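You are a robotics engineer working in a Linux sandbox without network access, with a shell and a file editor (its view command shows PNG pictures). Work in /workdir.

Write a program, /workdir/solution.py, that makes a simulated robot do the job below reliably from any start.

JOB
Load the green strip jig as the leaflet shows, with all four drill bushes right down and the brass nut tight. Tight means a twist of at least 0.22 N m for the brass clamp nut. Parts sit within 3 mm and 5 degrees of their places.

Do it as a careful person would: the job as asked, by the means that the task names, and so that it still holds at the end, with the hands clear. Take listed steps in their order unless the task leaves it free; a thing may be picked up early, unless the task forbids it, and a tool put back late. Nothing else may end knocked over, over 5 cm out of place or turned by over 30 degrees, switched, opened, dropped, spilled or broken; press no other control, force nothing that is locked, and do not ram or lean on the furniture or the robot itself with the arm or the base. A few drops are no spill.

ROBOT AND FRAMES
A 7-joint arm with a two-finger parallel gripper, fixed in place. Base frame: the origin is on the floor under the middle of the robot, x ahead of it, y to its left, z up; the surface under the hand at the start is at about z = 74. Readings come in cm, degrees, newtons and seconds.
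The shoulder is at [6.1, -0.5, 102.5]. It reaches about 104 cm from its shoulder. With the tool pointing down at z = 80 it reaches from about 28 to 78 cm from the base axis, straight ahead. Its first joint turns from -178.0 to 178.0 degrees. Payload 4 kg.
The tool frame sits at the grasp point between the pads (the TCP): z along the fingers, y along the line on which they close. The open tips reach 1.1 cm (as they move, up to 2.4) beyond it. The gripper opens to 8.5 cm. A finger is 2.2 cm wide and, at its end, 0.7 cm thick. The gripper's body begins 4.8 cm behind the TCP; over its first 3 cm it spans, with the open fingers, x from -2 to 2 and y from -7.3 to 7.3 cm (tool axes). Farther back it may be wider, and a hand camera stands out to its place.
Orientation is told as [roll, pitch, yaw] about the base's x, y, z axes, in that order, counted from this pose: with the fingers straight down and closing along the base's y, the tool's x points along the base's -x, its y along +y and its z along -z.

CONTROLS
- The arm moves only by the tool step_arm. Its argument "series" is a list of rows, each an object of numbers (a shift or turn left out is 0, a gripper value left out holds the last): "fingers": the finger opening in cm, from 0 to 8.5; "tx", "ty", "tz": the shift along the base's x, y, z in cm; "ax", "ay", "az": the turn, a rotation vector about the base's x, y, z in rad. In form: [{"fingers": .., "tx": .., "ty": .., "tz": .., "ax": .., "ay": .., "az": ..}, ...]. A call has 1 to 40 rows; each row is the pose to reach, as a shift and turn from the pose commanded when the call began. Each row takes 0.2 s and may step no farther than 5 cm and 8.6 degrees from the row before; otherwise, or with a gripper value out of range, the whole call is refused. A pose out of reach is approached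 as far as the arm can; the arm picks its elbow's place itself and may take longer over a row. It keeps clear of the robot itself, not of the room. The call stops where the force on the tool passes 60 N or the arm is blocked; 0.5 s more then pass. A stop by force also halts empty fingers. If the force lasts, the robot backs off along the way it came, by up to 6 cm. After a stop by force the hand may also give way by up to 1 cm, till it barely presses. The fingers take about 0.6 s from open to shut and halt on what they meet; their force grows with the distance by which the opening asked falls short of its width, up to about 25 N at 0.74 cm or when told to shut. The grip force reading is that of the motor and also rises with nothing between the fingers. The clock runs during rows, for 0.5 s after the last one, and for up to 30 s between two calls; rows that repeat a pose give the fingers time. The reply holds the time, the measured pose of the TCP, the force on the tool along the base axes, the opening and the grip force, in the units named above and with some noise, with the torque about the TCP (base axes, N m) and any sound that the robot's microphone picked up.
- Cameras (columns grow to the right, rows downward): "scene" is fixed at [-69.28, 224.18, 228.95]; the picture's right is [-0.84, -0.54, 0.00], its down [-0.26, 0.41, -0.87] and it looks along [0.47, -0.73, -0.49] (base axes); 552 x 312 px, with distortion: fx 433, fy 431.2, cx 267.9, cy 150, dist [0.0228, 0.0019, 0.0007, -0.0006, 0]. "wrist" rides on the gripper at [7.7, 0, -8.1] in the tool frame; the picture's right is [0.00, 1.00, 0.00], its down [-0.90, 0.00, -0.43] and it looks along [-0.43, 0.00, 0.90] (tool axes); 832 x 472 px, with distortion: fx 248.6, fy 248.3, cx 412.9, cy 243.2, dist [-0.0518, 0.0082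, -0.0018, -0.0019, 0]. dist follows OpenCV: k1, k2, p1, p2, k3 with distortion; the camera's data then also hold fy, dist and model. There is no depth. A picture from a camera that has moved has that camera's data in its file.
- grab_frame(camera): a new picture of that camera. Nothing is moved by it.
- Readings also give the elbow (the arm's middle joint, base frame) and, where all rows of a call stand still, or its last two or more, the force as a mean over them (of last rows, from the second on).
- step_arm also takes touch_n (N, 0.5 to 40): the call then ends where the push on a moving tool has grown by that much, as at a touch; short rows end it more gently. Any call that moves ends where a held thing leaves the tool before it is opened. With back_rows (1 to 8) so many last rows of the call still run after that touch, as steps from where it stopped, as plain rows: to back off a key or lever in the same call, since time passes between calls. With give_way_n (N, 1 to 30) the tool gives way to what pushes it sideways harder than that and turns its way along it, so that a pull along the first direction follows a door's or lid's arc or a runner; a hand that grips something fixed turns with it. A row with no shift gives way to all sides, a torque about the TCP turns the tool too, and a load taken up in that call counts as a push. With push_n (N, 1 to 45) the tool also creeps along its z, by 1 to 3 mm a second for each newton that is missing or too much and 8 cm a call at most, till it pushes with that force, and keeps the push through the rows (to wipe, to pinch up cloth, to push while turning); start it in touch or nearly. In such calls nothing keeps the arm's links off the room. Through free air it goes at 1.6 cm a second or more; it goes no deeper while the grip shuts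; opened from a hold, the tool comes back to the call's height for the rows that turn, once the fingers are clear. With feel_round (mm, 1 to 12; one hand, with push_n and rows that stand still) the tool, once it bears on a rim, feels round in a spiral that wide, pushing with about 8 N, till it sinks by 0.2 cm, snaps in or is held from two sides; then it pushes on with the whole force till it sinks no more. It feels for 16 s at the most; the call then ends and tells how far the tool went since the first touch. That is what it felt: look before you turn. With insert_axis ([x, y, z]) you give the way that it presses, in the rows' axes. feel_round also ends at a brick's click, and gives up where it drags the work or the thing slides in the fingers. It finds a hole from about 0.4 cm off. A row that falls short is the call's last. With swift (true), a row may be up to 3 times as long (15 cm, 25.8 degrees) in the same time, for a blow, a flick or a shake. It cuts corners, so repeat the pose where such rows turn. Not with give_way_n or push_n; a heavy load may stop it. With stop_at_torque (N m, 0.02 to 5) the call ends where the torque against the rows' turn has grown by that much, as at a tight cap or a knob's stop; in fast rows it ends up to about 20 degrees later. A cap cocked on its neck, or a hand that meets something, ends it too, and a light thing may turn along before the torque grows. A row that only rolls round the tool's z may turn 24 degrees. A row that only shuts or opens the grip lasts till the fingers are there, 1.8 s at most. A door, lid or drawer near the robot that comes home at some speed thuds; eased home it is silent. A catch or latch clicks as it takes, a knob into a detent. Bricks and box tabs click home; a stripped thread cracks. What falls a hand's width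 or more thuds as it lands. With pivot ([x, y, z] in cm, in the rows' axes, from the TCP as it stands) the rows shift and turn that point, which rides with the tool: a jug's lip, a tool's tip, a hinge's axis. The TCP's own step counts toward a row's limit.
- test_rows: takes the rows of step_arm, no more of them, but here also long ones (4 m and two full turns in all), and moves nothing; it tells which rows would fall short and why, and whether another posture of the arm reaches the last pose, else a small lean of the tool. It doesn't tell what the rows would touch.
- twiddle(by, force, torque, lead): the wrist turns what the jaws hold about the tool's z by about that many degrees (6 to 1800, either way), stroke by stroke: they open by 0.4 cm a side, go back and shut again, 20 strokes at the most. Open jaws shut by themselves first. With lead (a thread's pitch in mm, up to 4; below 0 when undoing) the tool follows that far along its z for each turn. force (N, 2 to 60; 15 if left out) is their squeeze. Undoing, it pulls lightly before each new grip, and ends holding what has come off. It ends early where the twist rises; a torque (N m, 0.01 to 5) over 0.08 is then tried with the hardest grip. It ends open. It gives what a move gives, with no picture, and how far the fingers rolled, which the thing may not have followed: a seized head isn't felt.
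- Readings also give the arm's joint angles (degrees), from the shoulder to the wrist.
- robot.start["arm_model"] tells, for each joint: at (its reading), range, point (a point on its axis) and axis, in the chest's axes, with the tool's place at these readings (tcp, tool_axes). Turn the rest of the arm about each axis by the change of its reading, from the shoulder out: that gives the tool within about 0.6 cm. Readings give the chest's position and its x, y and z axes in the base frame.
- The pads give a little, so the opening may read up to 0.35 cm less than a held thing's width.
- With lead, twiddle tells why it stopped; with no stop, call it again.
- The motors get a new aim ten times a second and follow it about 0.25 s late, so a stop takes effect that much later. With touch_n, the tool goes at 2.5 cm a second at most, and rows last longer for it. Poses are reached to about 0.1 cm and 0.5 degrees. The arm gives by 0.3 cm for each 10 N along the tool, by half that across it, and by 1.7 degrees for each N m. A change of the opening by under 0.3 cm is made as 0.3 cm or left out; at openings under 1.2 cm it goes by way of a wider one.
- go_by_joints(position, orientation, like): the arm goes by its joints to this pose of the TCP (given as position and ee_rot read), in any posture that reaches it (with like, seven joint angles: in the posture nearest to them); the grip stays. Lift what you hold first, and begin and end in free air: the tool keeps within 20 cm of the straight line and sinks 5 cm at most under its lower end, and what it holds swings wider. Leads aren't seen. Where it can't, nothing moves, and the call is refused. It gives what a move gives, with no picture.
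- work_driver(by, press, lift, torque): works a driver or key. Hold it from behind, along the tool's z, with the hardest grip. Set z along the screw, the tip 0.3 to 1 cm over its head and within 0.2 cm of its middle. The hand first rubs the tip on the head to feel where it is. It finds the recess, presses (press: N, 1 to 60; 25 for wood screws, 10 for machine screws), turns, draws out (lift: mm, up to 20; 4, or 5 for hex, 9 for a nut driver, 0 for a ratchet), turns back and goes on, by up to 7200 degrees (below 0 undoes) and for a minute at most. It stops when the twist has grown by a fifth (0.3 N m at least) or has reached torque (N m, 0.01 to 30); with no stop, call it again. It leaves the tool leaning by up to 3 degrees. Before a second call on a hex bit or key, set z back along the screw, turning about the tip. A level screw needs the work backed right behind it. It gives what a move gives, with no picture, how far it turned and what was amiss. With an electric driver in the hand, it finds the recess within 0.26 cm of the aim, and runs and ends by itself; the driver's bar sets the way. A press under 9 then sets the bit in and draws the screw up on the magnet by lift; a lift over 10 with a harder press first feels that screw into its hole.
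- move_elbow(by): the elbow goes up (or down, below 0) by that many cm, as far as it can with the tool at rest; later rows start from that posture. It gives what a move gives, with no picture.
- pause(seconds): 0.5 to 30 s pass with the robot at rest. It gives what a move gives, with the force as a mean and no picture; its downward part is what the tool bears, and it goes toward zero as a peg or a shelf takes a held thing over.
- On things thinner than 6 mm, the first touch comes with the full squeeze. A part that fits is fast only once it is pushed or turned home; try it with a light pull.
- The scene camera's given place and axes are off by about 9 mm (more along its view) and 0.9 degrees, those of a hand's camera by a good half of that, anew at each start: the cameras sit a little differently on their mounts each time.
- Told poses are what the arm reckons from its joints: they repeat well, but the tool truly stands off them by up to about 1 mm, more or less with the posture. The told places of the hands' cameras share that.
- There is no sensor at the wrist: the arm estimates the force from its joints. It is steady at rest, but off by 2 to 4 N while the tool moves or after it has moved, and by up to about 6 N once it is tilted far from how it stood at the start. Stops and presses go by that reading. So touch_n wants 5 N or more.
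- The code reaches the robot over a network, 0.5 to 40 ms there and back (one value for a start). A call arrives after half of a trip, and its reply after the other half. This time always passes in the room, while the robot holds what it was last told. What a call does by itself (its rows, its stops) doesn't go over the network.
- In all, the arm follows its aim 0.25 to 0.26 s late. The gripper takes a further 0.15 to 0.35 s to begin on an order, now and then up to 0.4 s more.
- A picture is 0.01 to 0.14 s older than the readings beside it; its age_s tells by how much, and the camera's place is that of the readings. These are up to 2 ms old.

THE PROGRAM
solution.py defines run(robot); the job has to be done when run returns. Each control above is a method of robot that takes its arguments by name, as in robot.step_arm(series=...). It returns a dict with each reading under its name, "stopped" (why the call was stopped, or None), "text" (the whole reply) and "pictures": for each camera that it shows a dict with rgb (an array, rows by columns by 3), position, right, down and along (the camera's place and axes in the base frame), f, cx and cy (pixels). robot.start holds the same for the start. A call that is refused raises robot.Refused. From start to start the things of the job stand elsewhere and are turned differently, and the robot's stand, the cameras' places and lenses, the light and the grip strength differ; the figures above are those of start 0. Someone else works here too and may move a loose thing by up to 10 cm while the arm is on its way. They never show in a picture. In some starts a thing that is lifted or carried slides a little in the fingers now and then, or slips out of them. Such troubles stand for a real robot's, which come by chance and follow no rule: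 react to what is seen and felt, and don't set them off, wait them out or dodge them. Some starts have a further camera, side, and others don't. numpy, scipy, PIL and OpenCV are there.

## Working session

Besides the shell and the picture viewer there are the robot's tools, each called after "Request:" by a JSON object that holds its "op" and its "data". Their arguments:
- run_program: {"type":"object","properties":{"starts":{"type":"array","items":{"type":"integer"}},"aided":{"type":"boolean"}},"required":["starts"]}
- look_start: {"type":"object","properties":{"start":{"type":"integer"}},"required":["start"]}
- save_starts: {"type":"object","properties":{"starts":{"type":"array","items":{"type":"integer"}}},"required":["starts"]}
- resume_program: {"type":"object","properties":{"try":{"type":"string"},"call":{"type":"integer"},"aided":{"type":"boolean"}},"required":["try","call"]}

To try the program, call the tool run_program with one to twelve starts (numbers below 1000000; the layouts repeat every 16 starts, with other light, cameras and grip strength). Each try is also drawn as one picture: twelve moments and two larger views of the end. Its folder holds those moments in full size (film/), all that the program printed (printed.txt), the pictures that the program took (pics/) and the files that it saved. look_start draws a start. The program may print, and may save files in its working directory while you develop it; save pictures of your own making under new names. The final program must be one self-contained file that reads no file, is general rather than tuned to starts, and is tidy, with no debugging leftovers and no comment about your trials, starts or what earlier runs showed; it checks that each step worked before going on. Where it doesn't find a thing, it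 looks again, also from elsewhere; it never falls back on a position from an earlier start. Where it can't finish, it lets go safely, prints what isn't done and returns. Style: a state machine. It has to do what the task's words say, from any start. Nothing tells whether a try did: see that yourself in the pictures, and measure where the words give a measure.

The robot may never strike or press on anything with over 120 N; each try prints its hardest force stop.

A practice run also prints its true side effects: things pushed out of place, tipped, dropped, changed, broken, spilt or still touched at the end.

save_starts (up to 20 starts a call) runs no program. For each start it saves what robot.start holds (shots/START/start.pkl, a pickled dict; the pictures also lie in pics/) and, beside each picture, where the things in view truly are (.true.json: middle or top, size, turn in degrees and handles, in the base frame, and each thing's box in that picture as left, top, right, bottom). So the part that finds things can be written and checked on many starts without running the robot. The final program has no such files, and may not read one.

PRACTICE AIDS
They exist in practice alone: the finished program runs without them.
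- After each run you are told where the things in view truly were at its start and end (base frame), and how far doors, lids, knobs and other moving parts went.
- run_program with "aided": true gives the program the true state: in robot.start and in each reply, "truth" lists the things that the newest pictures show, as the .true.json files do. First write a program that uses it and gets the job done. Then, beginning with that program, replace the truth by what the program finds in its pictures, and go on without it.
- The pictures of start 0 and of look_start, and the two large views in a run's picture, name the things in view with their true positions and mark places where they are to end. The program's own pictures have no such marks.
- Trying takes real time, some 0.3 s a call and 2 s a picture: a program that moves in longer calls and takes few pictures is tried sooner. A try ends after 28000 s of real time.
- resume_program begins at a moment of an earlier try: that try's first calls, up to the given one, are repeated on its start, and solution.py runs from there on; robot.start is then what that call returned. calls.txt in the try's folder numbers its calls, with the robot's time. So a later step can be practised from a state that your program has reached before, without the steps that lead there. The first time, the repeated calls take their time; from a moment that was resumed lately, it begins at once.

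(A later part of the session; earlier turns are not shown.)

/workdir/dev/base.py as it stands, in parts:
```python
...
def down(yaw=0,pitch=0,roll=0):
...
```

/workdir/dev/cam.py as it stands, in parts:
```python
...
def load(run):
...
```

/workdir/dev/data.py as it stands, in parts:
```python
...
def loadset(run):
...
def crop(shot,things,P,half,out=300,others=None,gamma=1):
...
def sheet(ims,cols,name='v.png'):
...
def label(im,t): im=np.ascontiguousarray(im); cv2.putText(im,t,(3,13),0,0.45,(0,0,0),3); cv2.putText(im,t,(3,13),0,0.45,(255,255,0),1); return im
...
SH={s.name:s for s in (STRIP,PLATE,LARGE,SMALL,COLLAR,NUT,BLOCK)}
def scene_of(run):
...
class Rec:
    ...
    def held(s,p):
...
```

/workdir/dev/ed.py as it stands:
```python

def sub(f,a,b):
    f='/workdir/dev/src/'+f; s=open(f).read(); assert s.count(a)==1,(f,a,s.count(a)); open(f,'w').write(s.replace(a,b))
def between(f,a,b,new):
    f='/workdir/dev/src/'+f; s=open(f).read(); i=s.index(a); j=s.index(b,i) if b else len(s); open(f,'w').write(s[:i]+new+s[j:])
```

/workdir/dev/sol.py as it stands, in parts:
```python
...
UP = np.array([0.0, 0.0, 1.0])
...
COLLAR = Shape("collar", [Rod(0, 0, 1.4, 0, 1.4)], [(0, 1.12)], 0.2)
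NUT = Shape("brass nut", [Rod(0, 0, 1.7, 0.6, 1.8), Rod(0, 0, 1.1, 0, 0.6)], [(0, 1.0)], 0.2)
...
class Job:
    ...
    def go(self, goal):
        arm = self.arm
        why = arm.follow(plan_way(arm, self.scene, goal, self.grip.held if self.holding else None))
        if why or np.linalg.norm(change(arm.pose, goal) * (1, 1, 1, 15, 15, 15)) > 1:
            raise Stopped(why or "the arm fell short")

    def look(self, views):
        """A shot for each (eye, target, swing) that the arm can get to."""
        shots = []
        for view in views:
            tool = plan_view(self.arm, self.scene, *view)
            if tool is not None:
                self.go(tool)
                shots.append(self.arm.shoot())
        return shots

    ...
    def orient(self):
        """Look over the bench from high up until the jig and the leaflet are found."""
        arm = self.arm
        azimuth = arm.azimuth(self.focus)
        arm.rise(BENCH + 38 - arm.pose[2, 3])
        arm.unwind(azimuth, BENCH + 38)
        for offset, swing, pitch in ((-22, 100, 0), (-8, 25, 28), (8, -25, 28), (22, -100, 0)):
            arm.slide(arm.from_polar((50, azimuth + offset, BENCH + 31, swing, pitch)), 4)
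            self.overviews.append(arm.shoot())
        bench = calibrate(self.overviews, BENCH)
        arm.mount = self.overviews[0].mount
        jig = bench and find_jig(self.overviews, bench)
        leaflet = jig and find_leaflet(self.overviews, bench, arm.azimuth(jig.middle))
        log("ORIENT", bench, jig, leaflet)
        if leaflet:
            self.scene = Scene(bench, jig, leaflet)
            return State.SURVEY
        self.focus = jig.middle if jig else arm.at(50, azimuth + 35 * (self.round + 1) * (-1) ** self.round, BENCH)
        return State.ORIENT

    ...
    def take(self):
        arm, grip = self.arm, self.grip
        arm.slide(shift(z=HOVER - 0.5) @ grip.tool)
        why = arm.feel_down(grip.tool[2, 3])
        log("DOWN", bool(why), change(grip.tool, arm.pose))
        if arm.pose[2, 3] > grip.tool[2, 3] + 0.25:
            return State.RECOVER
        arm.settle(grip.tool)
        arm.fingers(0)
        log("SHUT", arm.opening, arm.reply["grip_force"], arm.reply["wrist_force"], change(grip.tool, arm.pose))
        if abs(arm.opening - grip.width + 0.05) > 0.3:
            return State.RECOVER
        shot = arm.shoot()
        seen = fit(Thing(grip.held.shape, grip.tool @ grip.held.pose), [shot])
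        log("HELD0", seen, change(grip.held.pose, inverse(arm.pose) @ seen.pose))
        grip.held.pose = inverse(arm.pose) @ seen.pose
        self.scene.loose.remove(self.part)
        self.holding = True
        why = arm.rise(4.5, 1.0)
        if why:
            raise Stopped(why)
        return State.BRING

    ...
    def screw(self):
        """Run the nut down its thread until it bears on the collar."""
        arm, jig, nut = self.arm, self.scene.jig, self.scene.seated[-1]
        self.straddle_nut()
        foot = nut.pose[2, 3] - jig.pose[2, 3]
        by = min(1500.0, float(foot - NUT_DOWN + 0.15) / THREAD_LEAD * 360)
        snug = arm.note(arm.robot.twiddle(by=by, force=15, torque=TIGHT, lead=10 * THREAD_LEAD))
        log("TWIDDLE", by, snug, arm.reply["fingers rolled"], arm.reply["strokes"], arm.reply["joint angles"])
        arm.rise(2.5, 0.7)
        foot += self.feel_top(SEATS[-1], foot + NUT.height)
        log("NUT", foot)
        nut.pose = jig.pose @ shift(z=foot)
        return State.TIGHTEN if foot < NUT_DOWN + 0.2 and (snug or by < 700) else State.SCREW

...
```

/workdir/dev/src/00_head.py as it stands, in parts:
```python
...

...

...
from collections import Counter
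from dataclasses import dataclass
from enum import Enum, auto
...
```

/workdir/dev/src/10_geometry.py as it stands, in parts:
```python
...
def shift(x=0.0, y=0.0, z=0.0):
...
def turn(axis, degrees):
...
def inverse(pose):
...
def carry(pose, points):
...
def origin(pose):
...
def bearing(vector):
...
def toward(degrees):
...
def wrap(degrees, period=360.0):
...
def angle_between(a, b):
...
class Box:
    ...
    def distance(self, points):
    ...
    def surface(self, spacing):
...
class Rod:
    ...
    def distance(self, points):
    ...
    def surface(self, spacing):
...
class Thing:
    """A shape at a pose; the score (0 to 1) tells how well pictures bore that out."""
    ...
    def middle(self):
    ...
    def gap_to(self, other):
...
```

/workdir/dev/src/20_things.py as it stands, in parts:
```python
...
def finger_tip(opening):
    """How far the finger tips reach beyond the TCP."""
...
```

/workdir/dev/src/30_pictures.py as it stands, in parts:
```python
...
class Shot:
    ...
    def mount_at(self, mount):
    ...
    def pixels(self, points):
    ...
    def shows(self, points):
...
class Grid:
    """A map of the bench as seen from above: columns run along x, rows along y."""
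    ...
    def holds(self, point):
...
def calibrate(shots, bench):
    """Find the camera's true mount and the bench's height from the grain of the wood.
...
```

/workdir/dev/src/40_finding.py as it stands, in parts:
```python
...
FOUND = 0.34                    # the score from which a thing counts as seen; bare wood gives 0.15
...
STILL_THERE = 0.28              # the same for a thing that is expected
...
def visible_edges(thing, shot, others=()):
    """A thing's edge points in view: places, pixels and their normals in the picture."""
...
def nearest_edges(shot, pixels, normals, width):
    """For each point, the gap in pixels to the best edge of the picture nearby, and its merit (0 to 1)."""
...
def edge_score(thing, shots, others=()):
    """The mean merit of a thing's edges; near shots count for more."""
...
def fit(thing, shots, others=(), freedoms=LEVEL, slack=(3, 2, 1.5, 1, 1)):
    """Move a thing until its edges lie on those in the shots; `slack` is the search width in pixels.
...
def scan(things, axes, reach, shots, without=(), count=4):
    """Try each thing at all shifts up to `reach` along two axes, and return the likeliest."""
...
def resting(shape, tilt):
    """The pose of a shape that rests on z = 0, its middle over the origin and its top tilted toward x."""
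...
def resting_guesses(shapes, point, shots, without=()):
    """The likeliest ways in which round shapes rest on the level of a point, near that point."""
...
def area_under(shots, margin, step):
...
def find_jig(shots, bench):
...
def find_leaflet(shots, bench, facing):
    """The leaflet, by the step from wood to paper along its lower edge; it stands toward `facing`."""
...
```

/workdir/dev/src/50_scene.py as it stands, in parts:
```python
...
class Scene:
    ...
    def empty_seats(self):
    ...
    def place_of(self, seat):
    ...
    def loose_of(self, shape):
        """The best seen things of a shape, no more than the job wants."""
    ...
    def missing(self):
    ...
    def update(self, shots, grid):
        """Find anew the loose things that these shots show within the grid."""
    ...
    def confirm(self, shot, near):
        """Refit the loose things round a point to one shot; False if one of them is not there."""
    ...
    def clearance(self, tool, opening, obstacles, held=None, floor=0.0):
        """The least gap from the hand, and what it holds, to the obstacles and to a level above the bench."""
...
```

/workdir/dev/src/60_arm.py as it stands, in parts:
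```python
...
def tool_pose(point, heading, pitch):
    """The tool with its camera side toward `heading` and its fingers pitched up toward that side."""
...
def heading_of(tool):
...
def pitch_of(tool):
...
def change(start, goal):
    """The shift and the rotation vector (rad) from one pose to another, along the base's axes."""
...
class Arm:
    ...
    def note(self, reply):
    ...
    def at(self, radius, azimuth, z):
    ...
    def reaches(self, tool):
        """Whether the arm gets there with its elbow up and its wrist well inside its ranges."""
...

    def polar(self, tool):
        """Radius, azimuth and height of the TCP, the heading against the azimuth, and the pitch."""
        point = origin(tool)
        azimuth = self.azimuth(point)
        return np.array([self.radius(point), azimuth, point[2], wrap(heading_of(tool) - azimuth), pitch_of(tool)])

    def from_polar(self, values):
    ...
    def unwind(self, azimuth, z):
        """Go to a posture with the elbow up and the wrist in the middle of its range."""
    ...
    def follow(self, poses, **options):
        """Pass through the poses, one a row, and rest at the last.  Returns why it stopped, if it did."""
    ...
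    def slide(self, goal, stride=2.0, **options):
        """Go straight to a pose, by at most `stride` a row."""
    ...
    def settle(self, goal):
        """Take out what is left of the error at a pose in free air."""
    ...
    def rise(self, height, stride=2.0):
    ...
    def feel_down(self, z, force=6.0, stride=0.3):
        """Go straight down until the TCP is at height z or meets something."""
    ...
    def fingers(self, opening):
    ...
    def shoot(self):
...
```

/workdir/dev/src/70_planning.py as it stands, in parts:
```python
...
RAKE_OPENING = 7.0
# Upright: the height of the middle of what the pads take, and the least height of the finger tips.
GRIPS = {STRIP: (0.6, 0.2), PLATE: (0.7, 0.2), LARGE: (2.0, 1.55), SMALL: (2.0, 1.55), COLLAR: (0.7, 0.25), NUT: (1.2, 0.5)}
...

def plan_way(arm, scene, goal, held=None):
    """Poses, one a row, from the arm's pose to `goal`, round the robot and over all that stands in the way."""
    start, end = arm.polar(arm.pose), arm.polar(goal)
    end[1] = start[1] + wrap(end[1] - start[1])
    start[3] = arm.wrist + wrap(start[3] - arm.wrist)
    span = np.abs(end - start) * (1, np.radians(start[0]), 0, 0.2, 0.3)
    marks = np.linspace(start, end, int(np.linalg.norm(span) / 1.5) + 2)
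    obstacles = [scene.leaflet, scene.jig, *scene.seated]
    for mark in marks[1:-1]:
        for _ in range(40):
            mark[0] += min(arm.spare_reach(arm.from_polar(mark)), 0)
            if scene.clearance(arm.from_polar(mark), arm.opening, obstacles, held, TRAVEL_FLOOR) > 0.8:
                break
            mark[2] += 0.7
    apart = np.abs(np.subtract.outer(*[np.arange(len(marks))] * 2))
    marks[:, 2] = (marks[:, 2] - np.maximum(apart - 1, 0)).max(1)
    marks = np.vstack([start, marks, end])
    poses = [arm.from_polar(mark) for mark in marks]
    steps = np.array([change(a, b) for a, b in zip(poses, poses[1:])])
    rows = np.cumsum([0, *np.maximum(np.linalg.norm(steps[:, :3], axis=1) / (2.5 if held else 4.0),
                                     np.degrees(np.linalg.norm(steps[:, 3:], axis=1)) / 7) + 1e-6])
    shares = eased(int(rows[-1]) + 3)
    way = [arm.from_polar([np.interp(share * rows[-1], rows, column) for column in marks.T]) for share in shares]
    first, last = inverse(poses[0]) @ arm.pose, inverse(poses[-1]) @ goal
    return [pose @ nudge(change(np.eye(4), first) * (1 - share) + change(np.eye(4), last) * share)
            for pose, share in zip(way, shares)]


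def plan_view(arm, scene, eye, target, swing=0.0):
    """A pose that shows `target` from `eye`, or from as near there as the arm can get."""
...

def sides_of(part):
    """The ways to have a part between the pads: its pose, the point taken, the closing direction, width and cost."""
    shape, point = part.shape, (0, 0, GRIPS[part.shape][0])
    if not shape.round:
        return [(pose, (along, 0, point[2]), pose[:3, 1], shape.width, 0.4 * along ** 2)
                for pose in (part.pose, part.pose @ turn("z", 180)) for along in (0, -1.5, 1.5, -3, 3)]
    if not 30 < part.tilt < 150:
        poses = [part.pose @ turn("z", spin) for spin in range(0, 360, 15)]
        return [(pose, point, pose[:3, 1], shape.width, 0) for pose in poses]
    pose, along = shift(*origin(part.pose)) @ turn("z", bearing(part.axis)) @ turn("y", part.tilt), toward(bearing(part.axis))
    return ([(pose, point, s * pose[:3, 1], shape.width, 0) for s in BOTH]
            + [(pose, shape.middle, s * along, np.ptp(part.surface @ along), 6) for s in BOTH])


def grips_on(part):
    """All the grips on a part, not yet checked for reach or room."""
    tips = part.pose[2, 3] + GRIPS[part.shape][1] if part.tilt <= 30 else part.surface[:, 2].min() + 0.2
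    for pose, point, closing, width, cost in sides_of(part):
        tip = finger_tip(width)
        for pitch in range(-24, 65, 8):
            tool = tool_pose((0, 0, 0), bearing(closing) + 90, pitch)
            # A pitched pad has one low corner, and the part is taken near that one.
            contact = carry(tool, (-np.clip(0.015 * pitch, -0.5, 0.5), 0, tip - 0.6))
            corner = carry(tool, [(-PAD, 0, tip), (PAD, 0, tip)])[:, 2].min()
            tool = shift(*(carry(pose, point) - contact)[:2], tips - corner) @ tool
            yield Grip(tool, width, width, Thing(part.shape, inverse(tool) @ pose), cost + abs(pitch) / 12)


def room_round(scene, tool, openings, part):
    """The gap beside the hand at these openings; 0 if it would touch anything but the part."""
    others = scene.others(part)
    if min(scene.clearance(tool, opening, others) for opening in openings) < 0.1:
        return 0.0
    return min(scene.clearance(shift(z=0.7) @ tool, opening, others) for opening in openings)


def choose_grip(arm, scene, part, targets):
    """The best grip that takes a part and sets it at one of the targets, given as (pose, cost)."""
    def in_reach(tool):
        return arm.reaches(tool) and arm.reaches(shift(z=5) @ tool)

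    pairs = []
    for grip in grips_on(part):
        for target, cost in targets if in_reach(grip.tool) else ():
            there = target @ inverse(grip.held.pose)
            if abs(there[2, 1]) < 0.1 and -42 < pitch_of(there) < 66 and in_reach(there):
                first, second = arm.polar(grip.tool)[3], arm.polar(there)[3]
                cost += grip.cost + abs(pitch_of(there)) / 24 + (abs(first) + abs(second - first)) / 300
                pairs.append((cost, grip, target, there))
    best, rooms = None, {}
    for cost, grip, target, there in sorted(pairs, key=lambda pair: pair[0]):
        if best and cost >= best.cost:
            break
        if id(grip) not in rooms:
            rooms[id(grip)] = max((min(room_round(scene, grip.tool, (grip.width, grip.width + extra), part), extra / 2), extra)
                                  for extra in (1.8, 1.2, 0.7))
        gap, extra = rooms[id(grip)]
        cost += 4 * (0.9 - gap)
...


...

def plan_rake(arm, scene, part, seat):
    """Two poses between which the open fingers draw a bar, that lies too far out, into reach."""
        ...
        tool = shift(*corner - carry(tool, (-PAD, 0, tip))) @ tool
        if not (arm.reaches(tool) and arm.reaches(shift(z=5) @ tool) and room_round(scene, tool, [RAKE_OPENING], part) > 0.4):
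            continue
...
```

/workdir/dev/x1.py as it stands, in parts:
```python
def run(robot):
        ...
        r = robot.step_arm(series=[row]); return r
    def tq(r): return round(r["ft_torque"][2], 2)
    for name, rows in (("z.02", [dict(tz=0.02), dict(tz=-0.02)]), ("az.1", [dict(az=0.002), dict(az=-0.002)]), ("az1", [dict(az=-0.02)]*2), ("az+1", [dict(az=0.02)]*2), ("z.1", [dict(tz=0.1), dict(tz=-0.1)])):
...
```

```bash
cd /workdir/dev; python3 - <<'E'
from ed import *
f='70_planning.py'
between(f,'# Upright: the height','def plan_way','''# For an upright part: the height of the point that the pads take, and how far the tips go below it.
GRIPS = {STRIP: (0.6, 0.4), PLATE: (0.7, 0.5), LARGE: (2.0, 0.45), SMALL: (2.0, 0.45),
         COLLAR: (0.7, 0.45), NUT: (1.2, 0.7)}


@dataclass
class Grip:
    """How to take a part: the tool's pose, the width held, and the part in the tool's frame."""

    tool: np.ndarray
    width: float
    held: Thing
    cost: float
    opening: float = None        # the opening with which the hand comes
    target: np.ndarray = None    # the pose at which the part is then put
    seat: Seat = None            # the seat in the jig, if that is where
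    misses: int = 0              # how often the part did not go in

    def tool_at(self, pose):
        return pose @ inverse(self.held.pose)


''')
sub(f,'''    obstacles = [scene.leaflet, scene.jig, *scene.seated]
''','')
sub(f,'arm.opening, obstacles, held','arm.opening, scene.fixed, held')
between(f,'def sides_of','def room_round','''def sides_of(part):
    """The ways to have a part between the pads: its pose, the point taken, the closing direction, width and cost."""
    shape, point = part.shape, (0, 0, GRIPS[part.shape][0])
    if not shape.round:
        # The pads take out any roll about a bar's length.
        pose = part.pose @ turn("x", -np.degrees(np.arctan2(part.pose[2, 1], part.pose[2, 2])))
        return [(pose, (along, 0, point[2]), pose[:3, 1], shape.width, 0.4 * along ** 2)
                for pose in (pose, pose @ turn("z", 180)) for along in (0, -1.5, 1.5, -3, 3)]
    if not 3 < part.tilt < 177:
        poses = [part.pose @ turn("z", spin) for spin in range(0, 360, 15)]
        return [(pose, point, pose[:3, 1], shape.width, 0) for pose in poses]
    pose = shift(*origin(part.pose)) @ turn("z", bearing(part.axis)) @ turn("y", part.tilt)
    along = toward(bearing(part.axis))
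    return ([(pose, point, s * pose[:3, 1], shape.width, 0) for s in BOTH]
            + [(pose, shape.middle, s * along, np.ptp(part.surface @ along), 6) for s in BOTH if 60 < part.tilt < 120])


def grips_on(part):
    """All the grips on a part, not yet checked for reach or room."""
    lowest = part.surface[:, 2].min() + 0.2
    depths = {GRIPS[part.shape][1]: 0} if part.tilt < 30 or part.tilt > 150 else {1.0: 0, 0.45: 2}
    asides = (0, -0.5, 0.5) if part.shape.round else (0,)
    for (pose, point, closing, width, cost), pitch in itertools.product(sides_of(part), range(-24, 65, 8)):
        heading, tip, point = bearing(closing) + 90, finger_tip(width), carry(pose, point)
        tool = tool_pose((0, 0, 0), heading, pitch)
        # A pitched pad has one low corner, and the part is taken near that one.
        contact = carry(tool, (-np.clip(0.015 * pitch, -0.5, 0.5), 0, tip - 0.6))
        corner = carry(tool, [(-PAD, 0, tip), (PAD, 0, tip)])[:, 2].min()
        for aside, depth in itertools.product(asides, depths):
            place = point - contact + aside * toward(heading)
            there = shift(*place[:2], max(point[2] - depth, lowest) - corner) @ tool
            yield Grip(there, width, Thing(part.shape, inverse(there) @ pose),
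                       cost + abs(pitch) / 12 + 6 * abs(aside) + depths[depth])


''')
between(f,'def choose_grip','def plan_rake','''def workable(arm, tool):
    """Whether the hand can come down to this pose, with its fingers closing level."""
    return abs(tool[2, 1]) < 0.1 and -42 < pitch_of(tool) < 66 and arm.reaches(tool) and arm.reaches(shift(z=5) @ tool)


def can_put(arm, scene, grip, pose, part=None):
    tool = grip.tool_at(pose)
    return workable(arm, tool) and room_round(scene, tool, (grip.width, grip.width + 0.9), part) > 0


def choose_grip(arm, scene, part, targets):
    """The best grip that takes a part and sets it at one of the targets, given as (pose, cost)."""
    @functools.cache
    def widest(index):
        """The gap beside the fingers, and by how much they can be wider than the part."""
        tool, width = grips[index].tool, grips[index].width
        if scene.clearance(tool, width + 1.8, [part]) < 0.1:
            return 0.0, 0.0
        return max((min(room_round(scene, tool, (width, width + extra), part), extra / 2), extra)
                   for extra in (1.8, 1.2, 0.7))

    grips, pairs = [grip for grip in grips_on(part) if workable(arm, grip.tool)], []
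    for index, grip in enumerate(grips):
        first = arm.swing(grip.tool)
        for target, cost in targets:
            there = grip.tool_at(target)
            if abs(there[2, 1]) < 0.1:
                turning = abs(first) + abs(arm.swing(there) - first)
                pairs.append((cost + grip.cost + abs(pitch_of(there)) / 24 + turning / 300, index, target))
    best = None
    for cost, index, target in sorted(pairs, key=lambda pair: pair[0]):
        if best and cost >= best.cost:
            break
        if workable(arm, grips[index].tool_at(target)):
            gap, extra = widest(index)
            cost += 4 * (0.9 - gap)
            if gap > 0.2 and (not best or cost < best.cost) and can_put(arm, scene, grips[index], target, part):
                best = replace(grips[index], cost=cost, opening=grips[index].width + extra, target=target)
    return best


def grip_to_seat(arm, scene, part, seat):
    grip = choose_grip(arm, scene, part, [(scene.place_of(seat) @ turn("z", spin), 0) for spin in (0, 180)])
    return grip and replace(grip, seat=seat)


def spare_places(arm, scene, part):
    """Poses in front of the jig, with their costs, at which to set a part down no less upright than it was."""
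    shape, others = part.shape, scene.others(part)
    radius, azimuth = arm.radius(scene.jig.middle), arm.azimuth(scene.jig.middle)
    spots = [arm.at(r, azimuth + a, scene.bench) for r in np.arange(radius - 18, radius, 2) for a in range(-36, 37, 4)]
    spot = max(spots, key=lambda spot: min(shape.radius + 8, *(other.distance(spot + UP) for other in others))
               - 0.03 * np.linalg.norm(spot - part.middle) - 0.05 * abs(arm.radius(spot) - 54))
    places = []
    for tilt, yaw in itertools.product((0, 90, 180), range(-180, 180, 20)):
        pose = shift(*spot) @ turn("z", arm.azimuth(spot) + yaw) @ resting(shape, tilt)
        if tilt == 0 or (shape is COLLAR and tilt == 180):
            places.append((pose, 0))
        elif shape.round and tilt < part.tilt + 45:
            # A lying part is easiest to set upright if it lies across the arm's way.
            places.append((pose, 14 + abs(abs(yaw) - 100) / 10 if tilt == 90 else 40))
    return [(pose, cost) for pose, cost in places if min(Thing(shape, pose).gap_to(other) for other in others) > 1]


def grip_to_spare_place(arm, scene, part):
    return choose_grip(arm, scene, part, spare_places(arm, scene, part))


''')
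sub(f,'''        if not (arm.reaches(tool) and arm.reaches(shift(z=5) @ tool) and room_round(scene, tool, [RAKE_OPENING], part) > 0.4):''','''        if not workable(arm, tool) or room_round(scene, tool, [RAKE_OPENING], part) < 0.4:''')
sub('00_head.py','import dataclass','import dataclass, replace')
f='60_arm.py'
sub(f,'''    def polar(self, tool):
        """Radius, azimuth and height of the TCP, the heading against the azimuth, and the pitch."""
        point = origin(tool)
        azimuth = self.azimuth(point)
        return np.array([self.radius(point), azimuth, point[2], wrap(heading_of(tool) - azimuth), pitch_of(tool)])
''','''    def swing(self, tool):
        """The tool's heading against the arm's azimuth; the last joint reads about the same."""
        return wrap(heading_of(tool) - self.azimuth(origin(tool)))

    def polar(self, tool):
        point = origin(tool)
        return np.array([self.radius(point), self.azimuth(point), point[2], self.swing(tool), pitch_of(tool)])
''')
E
cat > src/80_job.py <<'E'

# ---------------------------------------------------------------- the job

BENCH = 74.0      # about the height of the bench top
HOVER = 4.2       # how high over a grip the hand takes its last look
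OVER_JIG = 9.1    # the height of a part's foot when it is brought over the jig
TIGHT = 0.3       # the twist that the nut must bear: 0.22 and a margin


class State(Enum):
    """Each state is the method of Job by that name, which returns the next state."""

    ORIENT = auto()
    SURVEY = auto()
    CHOOSE = auto()
    SEARCH = auto()
    SWEEP = auto()
    RAKE = auto()
    AIM = auto()
    TAKE = auto()
    BRING = auto()
    LOWER = auto()
    RELEASE = auto()
    PRESS = auto()
    SCREW = auto()
    TIGHTEN = auto()
    INSPECT = auto()
    RECOVER = auto()
    DONE = auto()


HANDLING = {State.RAKE, State.AIM, State.TAKE, State.BRING, State.LOWER}
# How often a state may be entered for one seat before the job is given up.
PATIENCE = dict.fromkeys(State, 16) | {State.ORIENT: 9, State.SWEEP: 4, State.BRING: 40, State.TIGHTEN: 4}


class Stopped(Exception):
    """A step did not get to its end."""


def check(trouble):
    if trouble:
        raise Stopped(trouble)


class Job:
    def __init__(self, robot):
        self.arm = Arm(robot)
        self.scene = None
        self.overviews = []
        self.focus = origin(self.arm.pose)    # where to look next for what is not known
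        self.part = self.grip = self.rake_way = None
        self.holding = self.tight = False
        self.touch_error = 0.0                # how much too high the fingers felt the last seated part
        self.visits = Counter()
        self.round = 0                        # how often the present state was entered before
        self.broken_off = None

    def run(self):
        state = State.ORIENT
        try:
            while state is not State.DONE:
                visit = state, len(self.scene.seated) if self.scene else 0
                self.round = self.visits[visit]
                self.visits[visit] += 1
                if self.round >= PATIENCE[state]:
                    break
                try:
                    state = getattr(self, state.name.lower())()
                except (Stopped, self.arm.robot.Refused):
                    if state is not State.RECOVER:
                        self.broken_off, state = state, State.RECOVER
        finally:
            self.leave()
            self.report(state)

    # ---- the states

    def orient(self):
        """Look over the bench from high up until the jig and the leaflet are found."""
        arm = self.arm
        azimuth = arm.azimuth(self.focus)
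        self.focus = arm.at(50, azimuth + 35 * (self.round + 1) * (-1) ** self.round, BENCH)
        check(arm.rise(BENCH + 38 - arm.pose[2, 3]))
        arm.unwind(azimuth, BENCH + 38)
        for offset, swing, pitch in ((-22, 100, 0), (-8, 25, 28), (8, -25, 28), (22, -100, 0)):
            check(arm.slide(arm.from_polar((50, azimuth + offset, BENCH + 31, swing, pitch)), 4))
            self.overviews = self.overviews[-7:] + [arm.shoot()]
        bench = calibrate(self.overviews, BENCH)
        arm.mount = self.overviews[0].mount
        jig = bench and find_jig(self.overviews, bench)
        leaflet = jig and find_leaflet(self.overviews, bench, arm.azimuth(jig.middle))
        if leaflet:
            self.scene = Scene(bench, jig, leaflet)
            return State.SURVEY
        if jig:
            self.focus = jig.middle
        return State.ORIENT

    def survey(self):
        """Look at the bench round the jig from nearer by, measure the jig and take stock."""
        arm, scene = self.arm, self.scene
        azimuth = arm.azimuth(scene.jig.middle) + 6 * wrap(self.round, 3)
        arcs = [(71, offset, 4.5) for offset in range(45, -46, -18)] + [(52, offset, -1) for offset in range(-39, 40, 26)]
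        shots = self.look([(arm.at(radius, azimuth + offset, scene.bench + 26),
                            arm.at(radius + ahead, azimuth + offset, scene.bench), 0) for radius, offset, ahead in arcs])
        shots += self.look_at_jig()
        for shot in self.overviews:
            shot.mount_at(arm.mount)
        bench = calibrate(shots + self.overviews, scene.bench) or scene.bench
        arm.mount = shots[0].mount
        for thing in scene.things:
            thing.pose = shift(z=bench - scene.bench) @ thing.pose
        scene.bench = bench
        scene.jig = fit(scene.jig, shots, scene.others(scene.jig), slack=(6, 4, 3, 2, 1.5, 1, 1))
        scene.leaflet = fit(scene.leaflet, shots + self.overviews, slack=(9, 6, 4, 3, 2, 1.5))
        for seat, part in scene.seated.items():
            part.pose = scene.place_of(seat)
        scene.update(shots, area_under(shots, 22, 0.125))
        return State.CHOOSE

    def choose(self):
        """Pick the part for the next seat, and how to get it there: at once, by way of a spare place, or raked in."""
        arm, scene = self.arm, self.scene
        if not scene.empty_seats:
            return State.INSPECT if self.tight else State.SCREW
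        seat = scene.empty_seats[0]
        parts = scene.loose_of(seat.shape)
        parts = [part for part in parts if scene.jig.distance(part.middle) < 4.5 and part.middle[2] > scene.bench + 2.5] or parts
        for plan in (functools.partial(grip_to_seat, seat=seat), grip_to_spare_place):
            choices = [(grip, part) for part in parts if (grip := plan(arm, scene, part))]
            if choices:
                self.grip, self.part = min(choices, key=lambda choice: choice[0].cost)
                return State.AIM
        for part in parts:
            self.part, self.focus = part, part.middle
            self.rake_way = None if seat.shape.round else plan_rake(arm, scene, part, seat)
            if self.rake_way:
                return State.RAKE
        return State.SEARCH

    def search(self):
        """Look round where a part was last; go on to the whole bench if it is not there or keeps failing."""
        scene = self.scene
        self.look_round(self.focus)
        lost = any(seat.shape in scene.missing() for seat in scene.empty_seats[:1])
        return State.SWEEP if lost else State.SURVEY if self.round % 5 == 4 else State.CHOOSE

    def sweep(self):
        """Look at all of the bench within reach, the nearest places first, until no part is missing."""
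        arm, scene = self.arm, self.scene
        azimuth = arm.azimuth(scene.jig.middle) + 8 * wrap(self.round, 3)
        places = [arm.at(radius, azimuth + offset, scene.bench)
                  for radius, step in ((78, 20), (50, 27)) for offset in range(-3 * step, 3 * step + 1, step)]
        for place in sorted(places + [scene.jig.middle], key=lambda place: np.linalg.norm(place - self.focus)):
            self.look_round(place)
            if not scene.missing():
                break
        return State.CHOOSE

    def rake(self):
        """Draw a bar that lies too far out toward the robot."""
        arm, (start, end) = self.arm, self.rake_way
        self.descend_to(self.hover_over(start, RAKE_OPENING))
        arm.slide(end, 0.5, touch_n=20)
        arm.slide(shift(*0.5 * toward(heading_of(end))) @ arm.pose)
        check(arm.rise(HOVER))
        self.focus = self.part.middle + origin(end) - origin(start)
        return State.SEARCH

    def aim(self):
        self.grip.tool = self.hover_over(self.grip.tool, self.grip.opening)
        return State.TAKE

    def take(self):
        """Grip the part, make sure by its width and by sight that it is between the pads, and lift it."""
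        arm, grip = self.arm, self.grip
        self.descend_to(grip.tool)
        arm.fingers(0)
        check(abs(arm.opening - grip.width + 0.05) > 0.3 and "the width is wrong")
        shot, meant = arm.shoot(), grip.tool @ grip.held.pose
        alongs = [0] if grip.held.shape.round else np.arange(-10, 10.1, 0.5)
        seen = max((fit(Thing(grip.held.shape, meant @ shift(along)), [shot]) for along in alongs),
                   key=lambda thing: thing.score - 0.05 * (np.linalg.norm(origin(thing.pose) - origin(meant)) > 0.7))
        check((seen.score < STILL_THERE or np.linalg.norm(origin(seen.pose) - origin(meant)) > 0.7) and "it lies elsewhere")
        grip.held.pose = inverse(arm.pose) @ seen.pose
        self.scene.loose.remove(self.part)
        self.holding = True
        check(arm.rise(4.5, 1.0))
        return State.BRING

    def bring(self):
        """Carry the part over its place, and see how it now sits in the fingers."""
        arm, grip = self.arm, self.grip
        if grip.misses >= 2 or not can_put(arm, self.scene, grip, grip.target):
            self.divert()
        self.go(shift(z=OVER_JIG - grip.seat.foot if grip.seat else 4.5) @ grip.tool_at(grip.target))
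        shot = arm.shoot()
        before, grip.held = grip.held, find_held(grip.held, shot)
        first, second = (shot.pixels(carry(shot.tool, thing.surface)) for thing in (before, grip.held))
        return State.BRING if np.linalg.norm(first - second, axis=1).mean() > 4 else State.LOWER

    def lower(self):
        """Let the part down until it bears; feel round for the hole if it stops short."""
        arm, grip = self.arm, self.grip
        goal = grip.tool_at(grip.target)
        clear = shift(z=0.7 + (grip.seat.entry - grip.seat.foot if grip.seat else 0)) @ goal
        if not arm.slide(clear, 0.45, touch_n=8):
            arm.settle(clear)
        for attempt in range(4):
            self.check_hold()
            if attempt == 2:
                arm.note(arm.robot.step_arm(series=[{}] * 3, push_n=10, feel_round=3, insert_axis=[0, 0, -1]))
            arm.feel_down(goal[2, 3] - 0.5, stride=0.15)
            self.check_hold()
            if arm.pose[2, 3] - goal[2, 3] < (0.35 if attempt < 2 else 0.6) or not grip.seat:
                return State.RELEASE
        grip.misses += 1
        check(arm.rise(max(clear[2, 3] - arm.pose[2, 3], 0) + 0.5, 0.5))
        return State.BRING

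    def release(self):
        arm, grip = self.arm, self.grip
        if self.holding:
            arm.fingers(grip.width + 1.0)
        self.holding, self.focus = False, origin(grip.target)
        check(arm.rise(3.0, 0.7))
        if grip.seat:
            return State.PRESS
        self.scene.loose.append(Thing(grip.held.shape, grip.target))
        return State.SURVEY if grip.misses else State.SEARCH

    def press(self):
        """Press on the part that was put in, and feel whether it is right down."""
        scene, seat = self.scene, self.grip.seat
        scene.seated[seat] = Thing(seat.shape, scene.place_of(seat))
        error = self.feel_top(seat, seat.foot)
        if -0.4 < error - self.touch_error < 0.28:
            self.touch_error = error if seat.shape is not NUT else self.touch_error
            return State.CHOOSE
        del scene.seated[seat]
        return State.SEARCH

    def screw(self):
        """Run the nut down its thread until it bears on the collar."""
        arm, scene, seat = self.arm, self.scene, SEATS[-1]
        nut = scene.seated[seat]
        foot = nut.pose[2, 3] - scene.jig.pose[2, 3]
        turns = max(foot - NUT_DOWN, 0) / THREAD_LEAD + 1
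        self.straddle_nut()
        snug = arm.note(arm.robot.twiddle(by=float(min(360 * turns, 1500)), force=15, torque=TIGHT, lead=10 * THREAD_LEAD))
        check(arm.rise(2.5, 0.7))
        foot += self.feel_top(seat, foot) - self.touch_error
        nut.pose = scene.jig.pose @ shift(z=foot)
        if not NUT_DOWN - 0.25 < foot < seat.foot + 0.3:
            self.focus = scene.seated.pop(seat).middle
            return State.SEARCH
        return State.TIGHTEN if foot < NUT_DOWN + 0.12 and (snug or turns < 1.5) else State.SCREW

    def tighten(self):
        """Turn the nut on in short strokes until it bears the twist, told by the reading's drop as the fingers open."""
        arm = self.arm
        self.straddle_nut()
        for _ in range(18):
            arm.fingers(0)
            check(arm.follow([arm.pose @ turn("z", 3), arm.pose @ turn("z", 6)]))
            twist = arm.reply["ft_torque"][2]
            arm.fingers(NUT.width + 0.8)
            self.tight = twist - arm.reply["ft_torque"][2] > TIGHT
            if self.tight:
                break
        check(arm.rise(2.5, 0.7))
        return State.INSPECT if self.tight else State.SCREW

    def inspect(self):
        """Look at the loaded jig from both ends; feel for any bush that is not plainly seen."""
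        scene, shots = self.scene, self.look_at_jig()
        for seat in SEATS:
            part = scene.seated[seat]
            if seat.along and fit(part, shots, scene.others(part), slack=(1,)).score < FOUND:
                if abs(self.feel_top(seat, seat.foot) - self.touch_error) > 0.35:
                    self.focus = scene.seated.pop(seat).middle
                    return State.SEARCH
        return State.DONE

    def recover(self):
        """Get clear after a step broke off, and take up the job from what the hand now holds."""
        arm = self.arm
        if self.holding and arm.opening > self.grip.width - 0.5:
            arm.rise(2.0, 0.5)
            return State.BRING
        if self.holding:
            self.holding, self.focus = False, origin(arm.pose)
        if self.broken_off in (State.TAKE, State.TIGHTEN):
            arm.fingers(arm.opening + 1.0)
        arm.rise(3.0, 1.0)
        if self.round % 4 == 3:
            check(arm.rise(BENCH + 38 - arm.pose[2, 3]))
            arm.unwind(arm.azimuth(origin(arm.pose)), BENCH + 38)
        return State.SEARCH if self.broken_off in HANDLING else self.broken_off

    # ---- the end

    def leave(self):
        """Set down whatever is still held, and take the hand clear of the work."""
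        arm = self.arm
        if self.holding:
            with contextlib.suppress(Stopped, arm.robot.Refused):
                self.divert()
                self.go(shift(z=4.5) @ self.grip.tool_at(self.grip.target))
            arm.feel_down(self.scene.bench)
        if self.holding or arm.reply["grip_force"] > 5:
            arm.fingers(arm.opening + 1.0)
        arm.rise(max(BENCH + 25 - arm.pose[2, 3], 2))

    def report(self, state):
        if state is State.DONE:
            print("The jig is loaded and the nut is tight.")
            return
        undone = [f"put in the {seat.shape.name}" for seat in (self.scene.empty_seats if self.scene else SEATS)]
        undone += ["check the loaded jig" if self.tight else "tighten the nut"]
        print(f"Gave up at {state.name}. Not done: {'; '.join(undone)}.")

    # ---- moving, looking and feeling

    def check_hold(self):
        check(self.holding and self.arm.opening < self.grip.width - 0.5 and "the part slipped out")

    def go(self, goal):
        arm = self.arm
        check(arm.follow(plan_way(arm, self.scene, goal, self.grip.held if self.holding else None)))
        check(np.linalg.norm(change(arm.pose, goal) * (1, 1, 1, 15, 15, 15)) > 1 and "the arm fell short")
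        self.check_hold()

    def descend_to(self, tool):
        """From over a pose down to it, round a part and without meeting anything."""
        arm = self.arm
        check(arm.slide(shift(z=min(HOVER - 0.5, arm.pose[2, 3] - tool[2, 3])) @ tool))
        arm.feel_down(tool[2, 3])
        check(arm.pose[2, 3] > tool[2, 3] + 0.25 and "something is in the way")
        check(arm.settle(tool))

    def divert(self):
        """Send the held part to a spare place, as nearly upright as the hand can set it."""
        arm, grip = self.arm, self.grip
        places = spare_places(arm, self.scene, self.part)
        places = [(cost + abs(arm.swing(grip.tool_at(pose)) - arm.wrist) / 100, pose) for pose, cost in places
                  if can_put(arm, self.scene, grip, pose)]
        if places:
            grip.target = min(places, key=lambda place: place[0])[1]
        else:
            grip.target = grip.tool @ grip.held.pose
        grip.seat = None

    def look(self, views):
        """A shot for each (eye, target, swing) that the arm can get to."""
        shots = []
        self.arm.fingers(FULL_OPENING)
        for view in views:
            tool = plan_view(self.arm, self.scene, *view)
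            if tool is not None:
                self.go(tool)
                shots.append(self.arm.shoot())
        check(len(shots) < 2 and "there is no view")
        return shots

    def look_round(self, point):
        arm, point = self.arm, np.append(point[:2], self.scene.bench)
        out, side = toward(arm.azimuth(point)), toward(arm.azimuth(point) + 90)
        eyes = [point + a * out + b * side + 22 * UP for a, b in ((-9, -8), (3, -8), (3, 8), (-9, 8))]
        self.scene.update(self.look([(eye, point, 0) for eye in eyes]), Grid(point - 20, point + 20, 0.125))

    def look_at_jig(self):
        jig = self.scene.jig.middle
        side = toward(self.arm.azimuth(jig) + 90)
        return self.look([(jig + s * 10 * side + 17 * UP, jig, s * 80) for s in BOTH])

    def hover_over(self, tool, opening):
        """Go over a pose at the part and look.  Returns the pose made good for where the part is seen."""
        before, self.focus = self.part.pose, self.part.middle
        self.arm.fingers(opening)
        self.go(shift(z=HOVER) @ tool)
        check(not self.scene.confirm(self.arm.shoot(), self.part.middle) and "something has moved")
        return self.part.pose @ inverse(before) @ tool

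    def feel_top(self, seat, foot):
        """Press on a part in the jig whose foot is expected at height `foot`; returns how much higher it is."""
        arm, jig = self.arm, self.scene.jig
        opening = 1.2 if seat.along else 1.6
        top = foot + seat.shape.height
        point = carry(jig.pose, (seat.along, 0, top + finger_tip(opening)))
        tool = min((tool_pose(point, bearing(jig.pose[:3, 0]) + spin, 0) for spin in (0, 180)),
                   key=lambda tool: abs(arm.swing(tool) - arm.wrist))
        lift = max(1.8, 8.4 - top)
        self.go(shift(z=lift) @ tool)
        arm.fingers(opening)
        if not arm.slide(shift(z=1.5) @ tool, 0.45, touch_n=8):
            arm.feel_down(point[2] - 1.3, 8, 0.15)
        error = arm.pose[2, 3] + 0.1 - point[2]
        check(arm.rise(max(lift - error, 1), 1.0))
        return error

    def straddle_nut(self):
        arm, nut = self.arm, self.scene.seated[SEATS[-1]]
        tool = tool_pose(origin(nut.pose) + (0.45 + finger_tip(NUT.width)) * UP, arm.azimuth(nut.middle) + 85, 0)
        arm.fingers(NUT.width + 1.4)
        self.go(shift(z=2.2) @ tool)
        self.descend_to(tool)


def run(robot):
    Job(robot).run()
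E
cat >> src/40_finding.py <<'E'


def find_held(held, shot):
    """The part between the pads, which may have slid since it was `held`, in the tool's frame.

    A round part can only sink; a bar can also shift along the pads and turn between them.
    """
    x, y, z = shot.tool[:3, :3].T
    guesses = [Thing(held.shape, shift(z=drop) @ shot.tool @ held.pose) for drop in (0, -0.3, -0.6, -0.9, 0.3)]
    freedoms = np.eye(6)[[2]]
    if not held.shape.round:
        freedoms = np.array([[*x, 0, 0, 0], [*z, 0, 0, 0], [0, 0, 0, *y]])
        pads = shift(z=finger_tip(shot.opening) - 0.6)
        turned = [shot.tool @ pads @ turn("y", angle) @ inverse(pads) @ held.pose for angle in range(-30, 31, 3)]
        guesses += scan([Thing(held.shape, pose) for pose in turned], (x, z), 1.2, [shot])
    fits = [fit(guess, [shot], freedoms=freedoms) for guess in guesses]
    seen = max(fits, key=lambda thing: thing.score + 0.03 * (thing is fits[0]))
    return Thing(held.shape, inverse(shot.tool) @ seen.pose, seen.score)

E
(python3 t8.py 009_start4 009_start5 009_start7 009_start8 009_start11 009_start13 010_start16 010_start17 > a.log 2>&1 &); python3 t8.py 010_start18 010_start19 010_start22 010_start25 010_start26 010_start28 010_start30 010_start31; sleep 10; cat a.log; nproc
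```

```text
010_start18 25s jig 0.54 0.50 leaf 0.69 9 strip:0.71 plate:0.66 bush:0.60 small:0.55 collar:0.69 large:0.62 nut:0.62 large:0.59 small:0.54 []
010_start19 22s jig 0.56 0.50 leaf 0.63 10 strip:0.66 plate:0.65 bush:0.57 large:0.70 large:0.69 collar:0.74 nut:0.62 small:0.54 small:0.50 nut:0.45 FALSE[ 54.1 -56.8  75.7] 90/90 []
010_start22 27s jig 0.45 0.41 leaf 0.69 10 strip:0.56 bush:0.49 plate:0.48 small:0.49 collar:0.53 nut:0.51 large:0.47 small:0.45 large:0.44 collar:0.36 FALSE[23.  18.5 75.4] 90/90 []
010_start25 26s jig 0.53 0.45 leaf 0.69 9 bush:0.62 plate:0.59 strip:0.52 collar:0.64 nut:0.60 large:0.56 large:0.55 small:0.51 small:0.49 []
010_start26 24s jig 0.55 0.48 leaf 0.69 9 strip:0.63 plate:0.63 bush:0.59 small:0.49 collar:0.69 large:0.64 large:0.64 nut:0.61 small:0.45 []
010_start28 28s jig 0.50 0.46 leaf 0.68 10 strip:0.64 plate:0.61 bush:0.59 large:0.67 collar:0.64 large:0.62 nut:0.62 small:0.59 small:0.57 nut:0.48 FALSE[ 55.6 -51.1  75.7] 90/90 []
010_start30 22s jig 0.51 0.47 leaf 0.61 10 bush:0.58 plate:0.58 strip:0.57 large:0.64 collar:0.65 small:0.60 large:0.58 nut:0.56 small:0.50 nut:0.45 FALSE[ 53.4 -60.8  75.8] 90/90 []
010_start31 26s jig 0.44 0.41 leaf 0.61 9 strip:0.52 bush:0.45 plate:0.44 large:0.55 nut:0.57 collar:0.55 small:0.52 large:0.47 small:0.45 []
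009_start4 25s jig 0.55 0.50 leaf 0.70 9 strip:0.70 plate:0.64 bush:0.63 collar:0.66 large:0.64 large:0.60 nut:0.59 small:0.52 small:0.50 []
009_start5 20s jig 0.50 0.44 leaf 0.55 10 strip:0.69 plate:0.61 bush:0.58 large:0.58 collar:0.66 large:0.54 nut:0.54 small:0.50 small:0.44/90 collar:0.36 FALSE[77.1  9.9 75.5] 90/90 []
009_start7 23s jig 0.45 0.40 leaf 0.64 11 strip:0.59 plate:0.54 bush:0.51 large:0.58 collar:0.52 large:0.51 nut:0.48 small:0.45 small:0.44 collar:0.37 FALSE[29.3 -6.6 75.5] 90/90 nut:0.35 FALSE[ 36.7 -14.2  75.8] 90/90 []
009_start8 23s jig 0.54 0.48 leaf 0.69 9 strip:0.64 plate:0.62 bush:0.57 large:0.60 collar:0.72 nut:0.61 large:0.58 small:0.48 small:0.45/73 []
009_start11 26s jig 0.49 0.47 leaf 0.62 10 strip:0.72 bush:0.66 plate:0.65 collar:0.67 large:0.63 large:0.61 nut:0.59 small:0.55/73 small:0.49 collar:0.38 FALSE[21.5 24.  75.4] 90/90 []
009_start13 23s jig 0.51 0.48 leaf 0.71 10 bush:0.59 plate:0.58 strip:0.54 small:0.54 collar:0.66 nut:0.59 large:0.58 small:0.56 large:0.56 nut:0.42 FALSE[ 84.5 -42.   75.7] 90/90 []
010_start16 26s jig 0.42 0.38 leaf 0.57 10 strip:0.51 plate:0.48 bush:0.44 large:0.51 nut:0.51 collar:0.50 large:0.45 nut:0.42 FALSE[ 24.9 -14.9  75.3] 45/45 small:0.42 small:0.41 []
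010_start17 25s jig 0.60 0.50 leaf 0.70 9 strip:0.67 plate:0.64 bush:0.62 small:0.48 collar:0.64 large:0.60 nut:0.59 large:0.57 small:0.45 []
2
```

```bash
cd /workdir/dev; cat > t15.py <<'E'
from data import *
F=[('010_start19',NUT,(54.1,-56.8)),('010_start22',COLLAR,(23,18.5)),('010_start28',NUT,(55.6,-51.1)),('010_start30',NUT,(53.4,-60.8)),('009_start5',COLLAR,(77.1,9.9)),('009_start7',COLLAR,(29.3,-6.6)),('009_start7',NUT,(36.7,-14.2)),('009_start13',NUT,(84.5,-42)),('010_start16',NUT,(24.9,-14.9))]
ims=[]; keep=[]
for run,sh,xy in F:
    S,b,T=loadset(run); S=S[3:13]; P=np.array([*xy,b])
    t=max((fit(g,S) for g in resting_guesses([sh],P,S)),key=lambda t:t.score); keep.append((run,sh.name,t.pose))
    near=sorted([s for s in S if s.shows(P[None]+UP)[0]],key=lambda s:np.linalg.norm(s.eye-P))
    for s in (near+near)[:2]: ims.append(label(crop(s,[t],t.middle,5,220),f'{run[4:]} {t.score:.2f} n{len(near)} {angle_between(s.eye-t.middle,UP):.0f}'))
pickle.dump(keep,open('false.pkl','wb'))
sheet(ims,6)
E
python3 t15.py
```

```text
(no output)
```

View /workdir/dev/v.png

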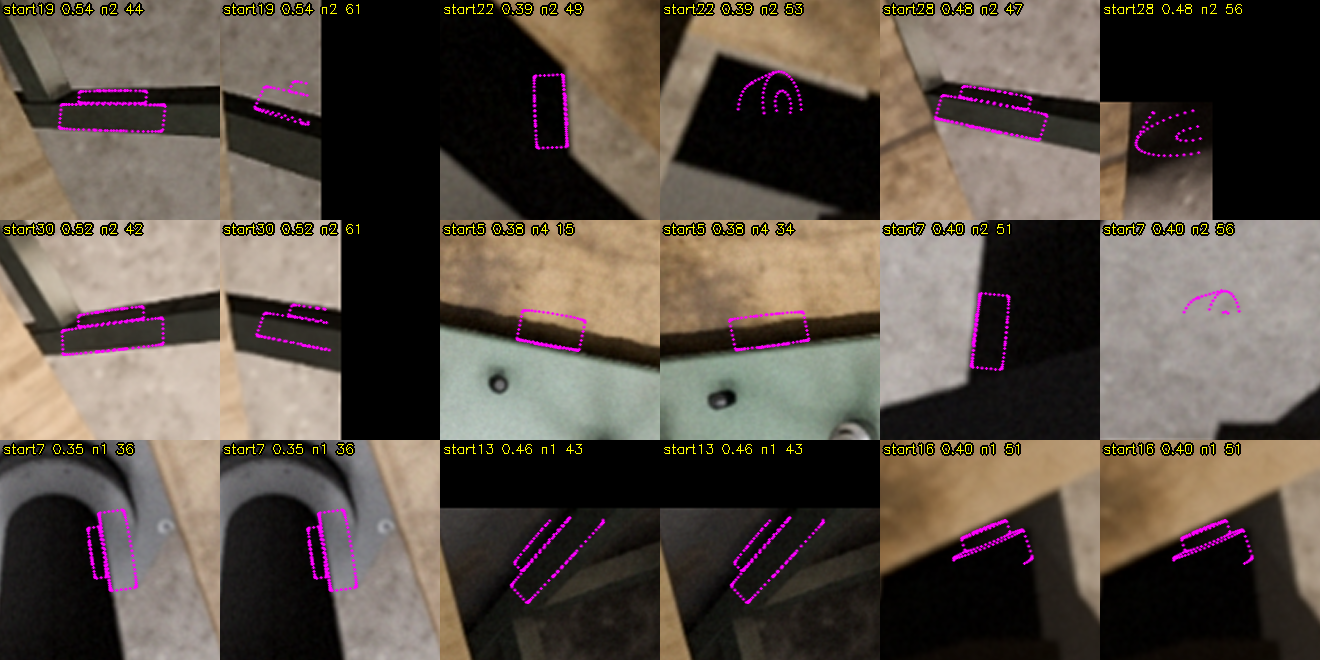

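```bash
cd /workdir/dev; cat > t16.py <<'E'
from data import *
def weakest(thing,shots,others=()):
    A=np.zeros((2,2)); B=np.eye(2)*6
    for shot in shots:
        pts,pixels,normals=visible_edges(thing,shot,others)
        if len(pixels):
            w=(25/max(np.linalg.norm(thing.middle-shot.eye),15))**2
            m=nearest_edges(shot,pixels,normals,0.8)[1]
            pull=np.stack([((shot.pixels(pts+0.01*a)-pixels)*normals).sum(1) for a in np.eye(3)[:2]],1); pull/=np.linalg.norm(pull,axis=1,keepdims=True)+1e-9
            A+=w*(pull.T*m)@pull; B+=w*pull.T@pull
    return np.linalg.eigvals(np.linalg.solve(B,A)).real.min()
K=pickle.load(open('false.pkl','rb'))
for run in ['010_start19','010_start22','010_start28','010_start30','009_start5','009_start7','009_start13','010_start16','009_start8','010_start31']:
    S,b,T=loadset(run); S=S[3:13]; sc=scene_of(run)
    print(run[4:],*[f"{t.shape.name.split()[0 if 'bush' in t.shape.name else -1]}{'/L' if t.tilt>5 else ''}:{edge_score(t,S,sc.others(t)):.2f}/{weakest(t,S,sc.others(t)):.2f}" for t in sc.loose],'| F',*[f"{edge_score(Thing(SH[n],p),S):.2f}/{weakest(Thing(SH[n],p),S):.2f}" for r,n,p in K if r==run])
E
python3 t16.py
```

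```text
start19 strip:0.66/0.66 plate:0.65/0.58 bush:0.69/0.60 collar:0.74/0.71 nut:0.62/0.59 small:0.54/0.52 small:0.50/0.48 large:0.70/0.69 large:0.70/0.69 | F 0.54/0.03
start22 strip:0.56/0.56 bush:0.52/0.51 plate:0.48/0.38 collar:0.53/0.53 nut:0.51/0.50 large:0.47/0.46 small:0.45/0.42 large:0.44/0.43 small:0.49/0.45 | F 0.39/0.09
start28 strip:0.64/0.58 plate:0.61/0.55 bush:0.63/0.54 collar:0.64/0.60 large:0.62/0.61 nut:0.62/0.61 small:0.59/0.55 small:0.57/0.55 large:0.67/0.66 | F 0.48/0.09
start30 bush:0.63/0.52 plate:0.58/0.53 strip:0.57/0.57 collar:0.65/0.61 small:0.60/0.59 large:0.58/0.55 nut:0.56/0.52 small:0.50/0.48 large:0.64/0.63 | F 0.52/0.03
start5 strip:0.69/0.59 plate:0.61/0.50 bush:0.61/0.52 collar:0.66/0.65 large:0.54/0.54 nut:0.54/0.52 small:0.50/0.46 large:0.58/0.57 small/L:0.44/0.33 | F 0.38/0.02
start7 strip:0.59/0.56 plate:0.54/0.43 bush:0.54/0.52 collar:0.52/0.50 large:0.51/0.48 nut:0.48/0.47 small:0.45/0.41 small:0.44/0.42 large:0.58/0.55 | F 0.40/0.03 0.35/0.06
start13 bush:0.63/0.59 plate:0.58/0.44 strip:0.54/0.53 collar:0.66/0.63 nut:0.59/0.58 large:0.58/0.56 small:0.56/0.53 large:0.56/0.52 small:0.54/0.52 | F 0.46/0.03
start16 strip:0.51/0.48 plate:0.48/0.40 bush:0.47/0.46 nut:0.51/0.49 collar:0.49/0.49 large:0.45/0.42 small:0.42/0.41 small:0.41/0.38 large:0.51/0.48 | F 0.40/0.15
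start8 strip:0.64/0.58 plate:0.62/0.52 bush:0.60/0.56 collar:0.72/0.71 nut:0.61/0.58 large:0.58/0.55 small:0.48/0.45 large:0.60/0.59 small/L:0.45/0.44 | F
start31 strip:0.52/0.46 bush:0.48/0.42 plate:0.44/0.35 nut:0.57/0.56 collar:0.55/0.54 small:0.52/0.50 large:0.47/0.44 small:0.44/0.43 large:0.55/0.53 | F
```

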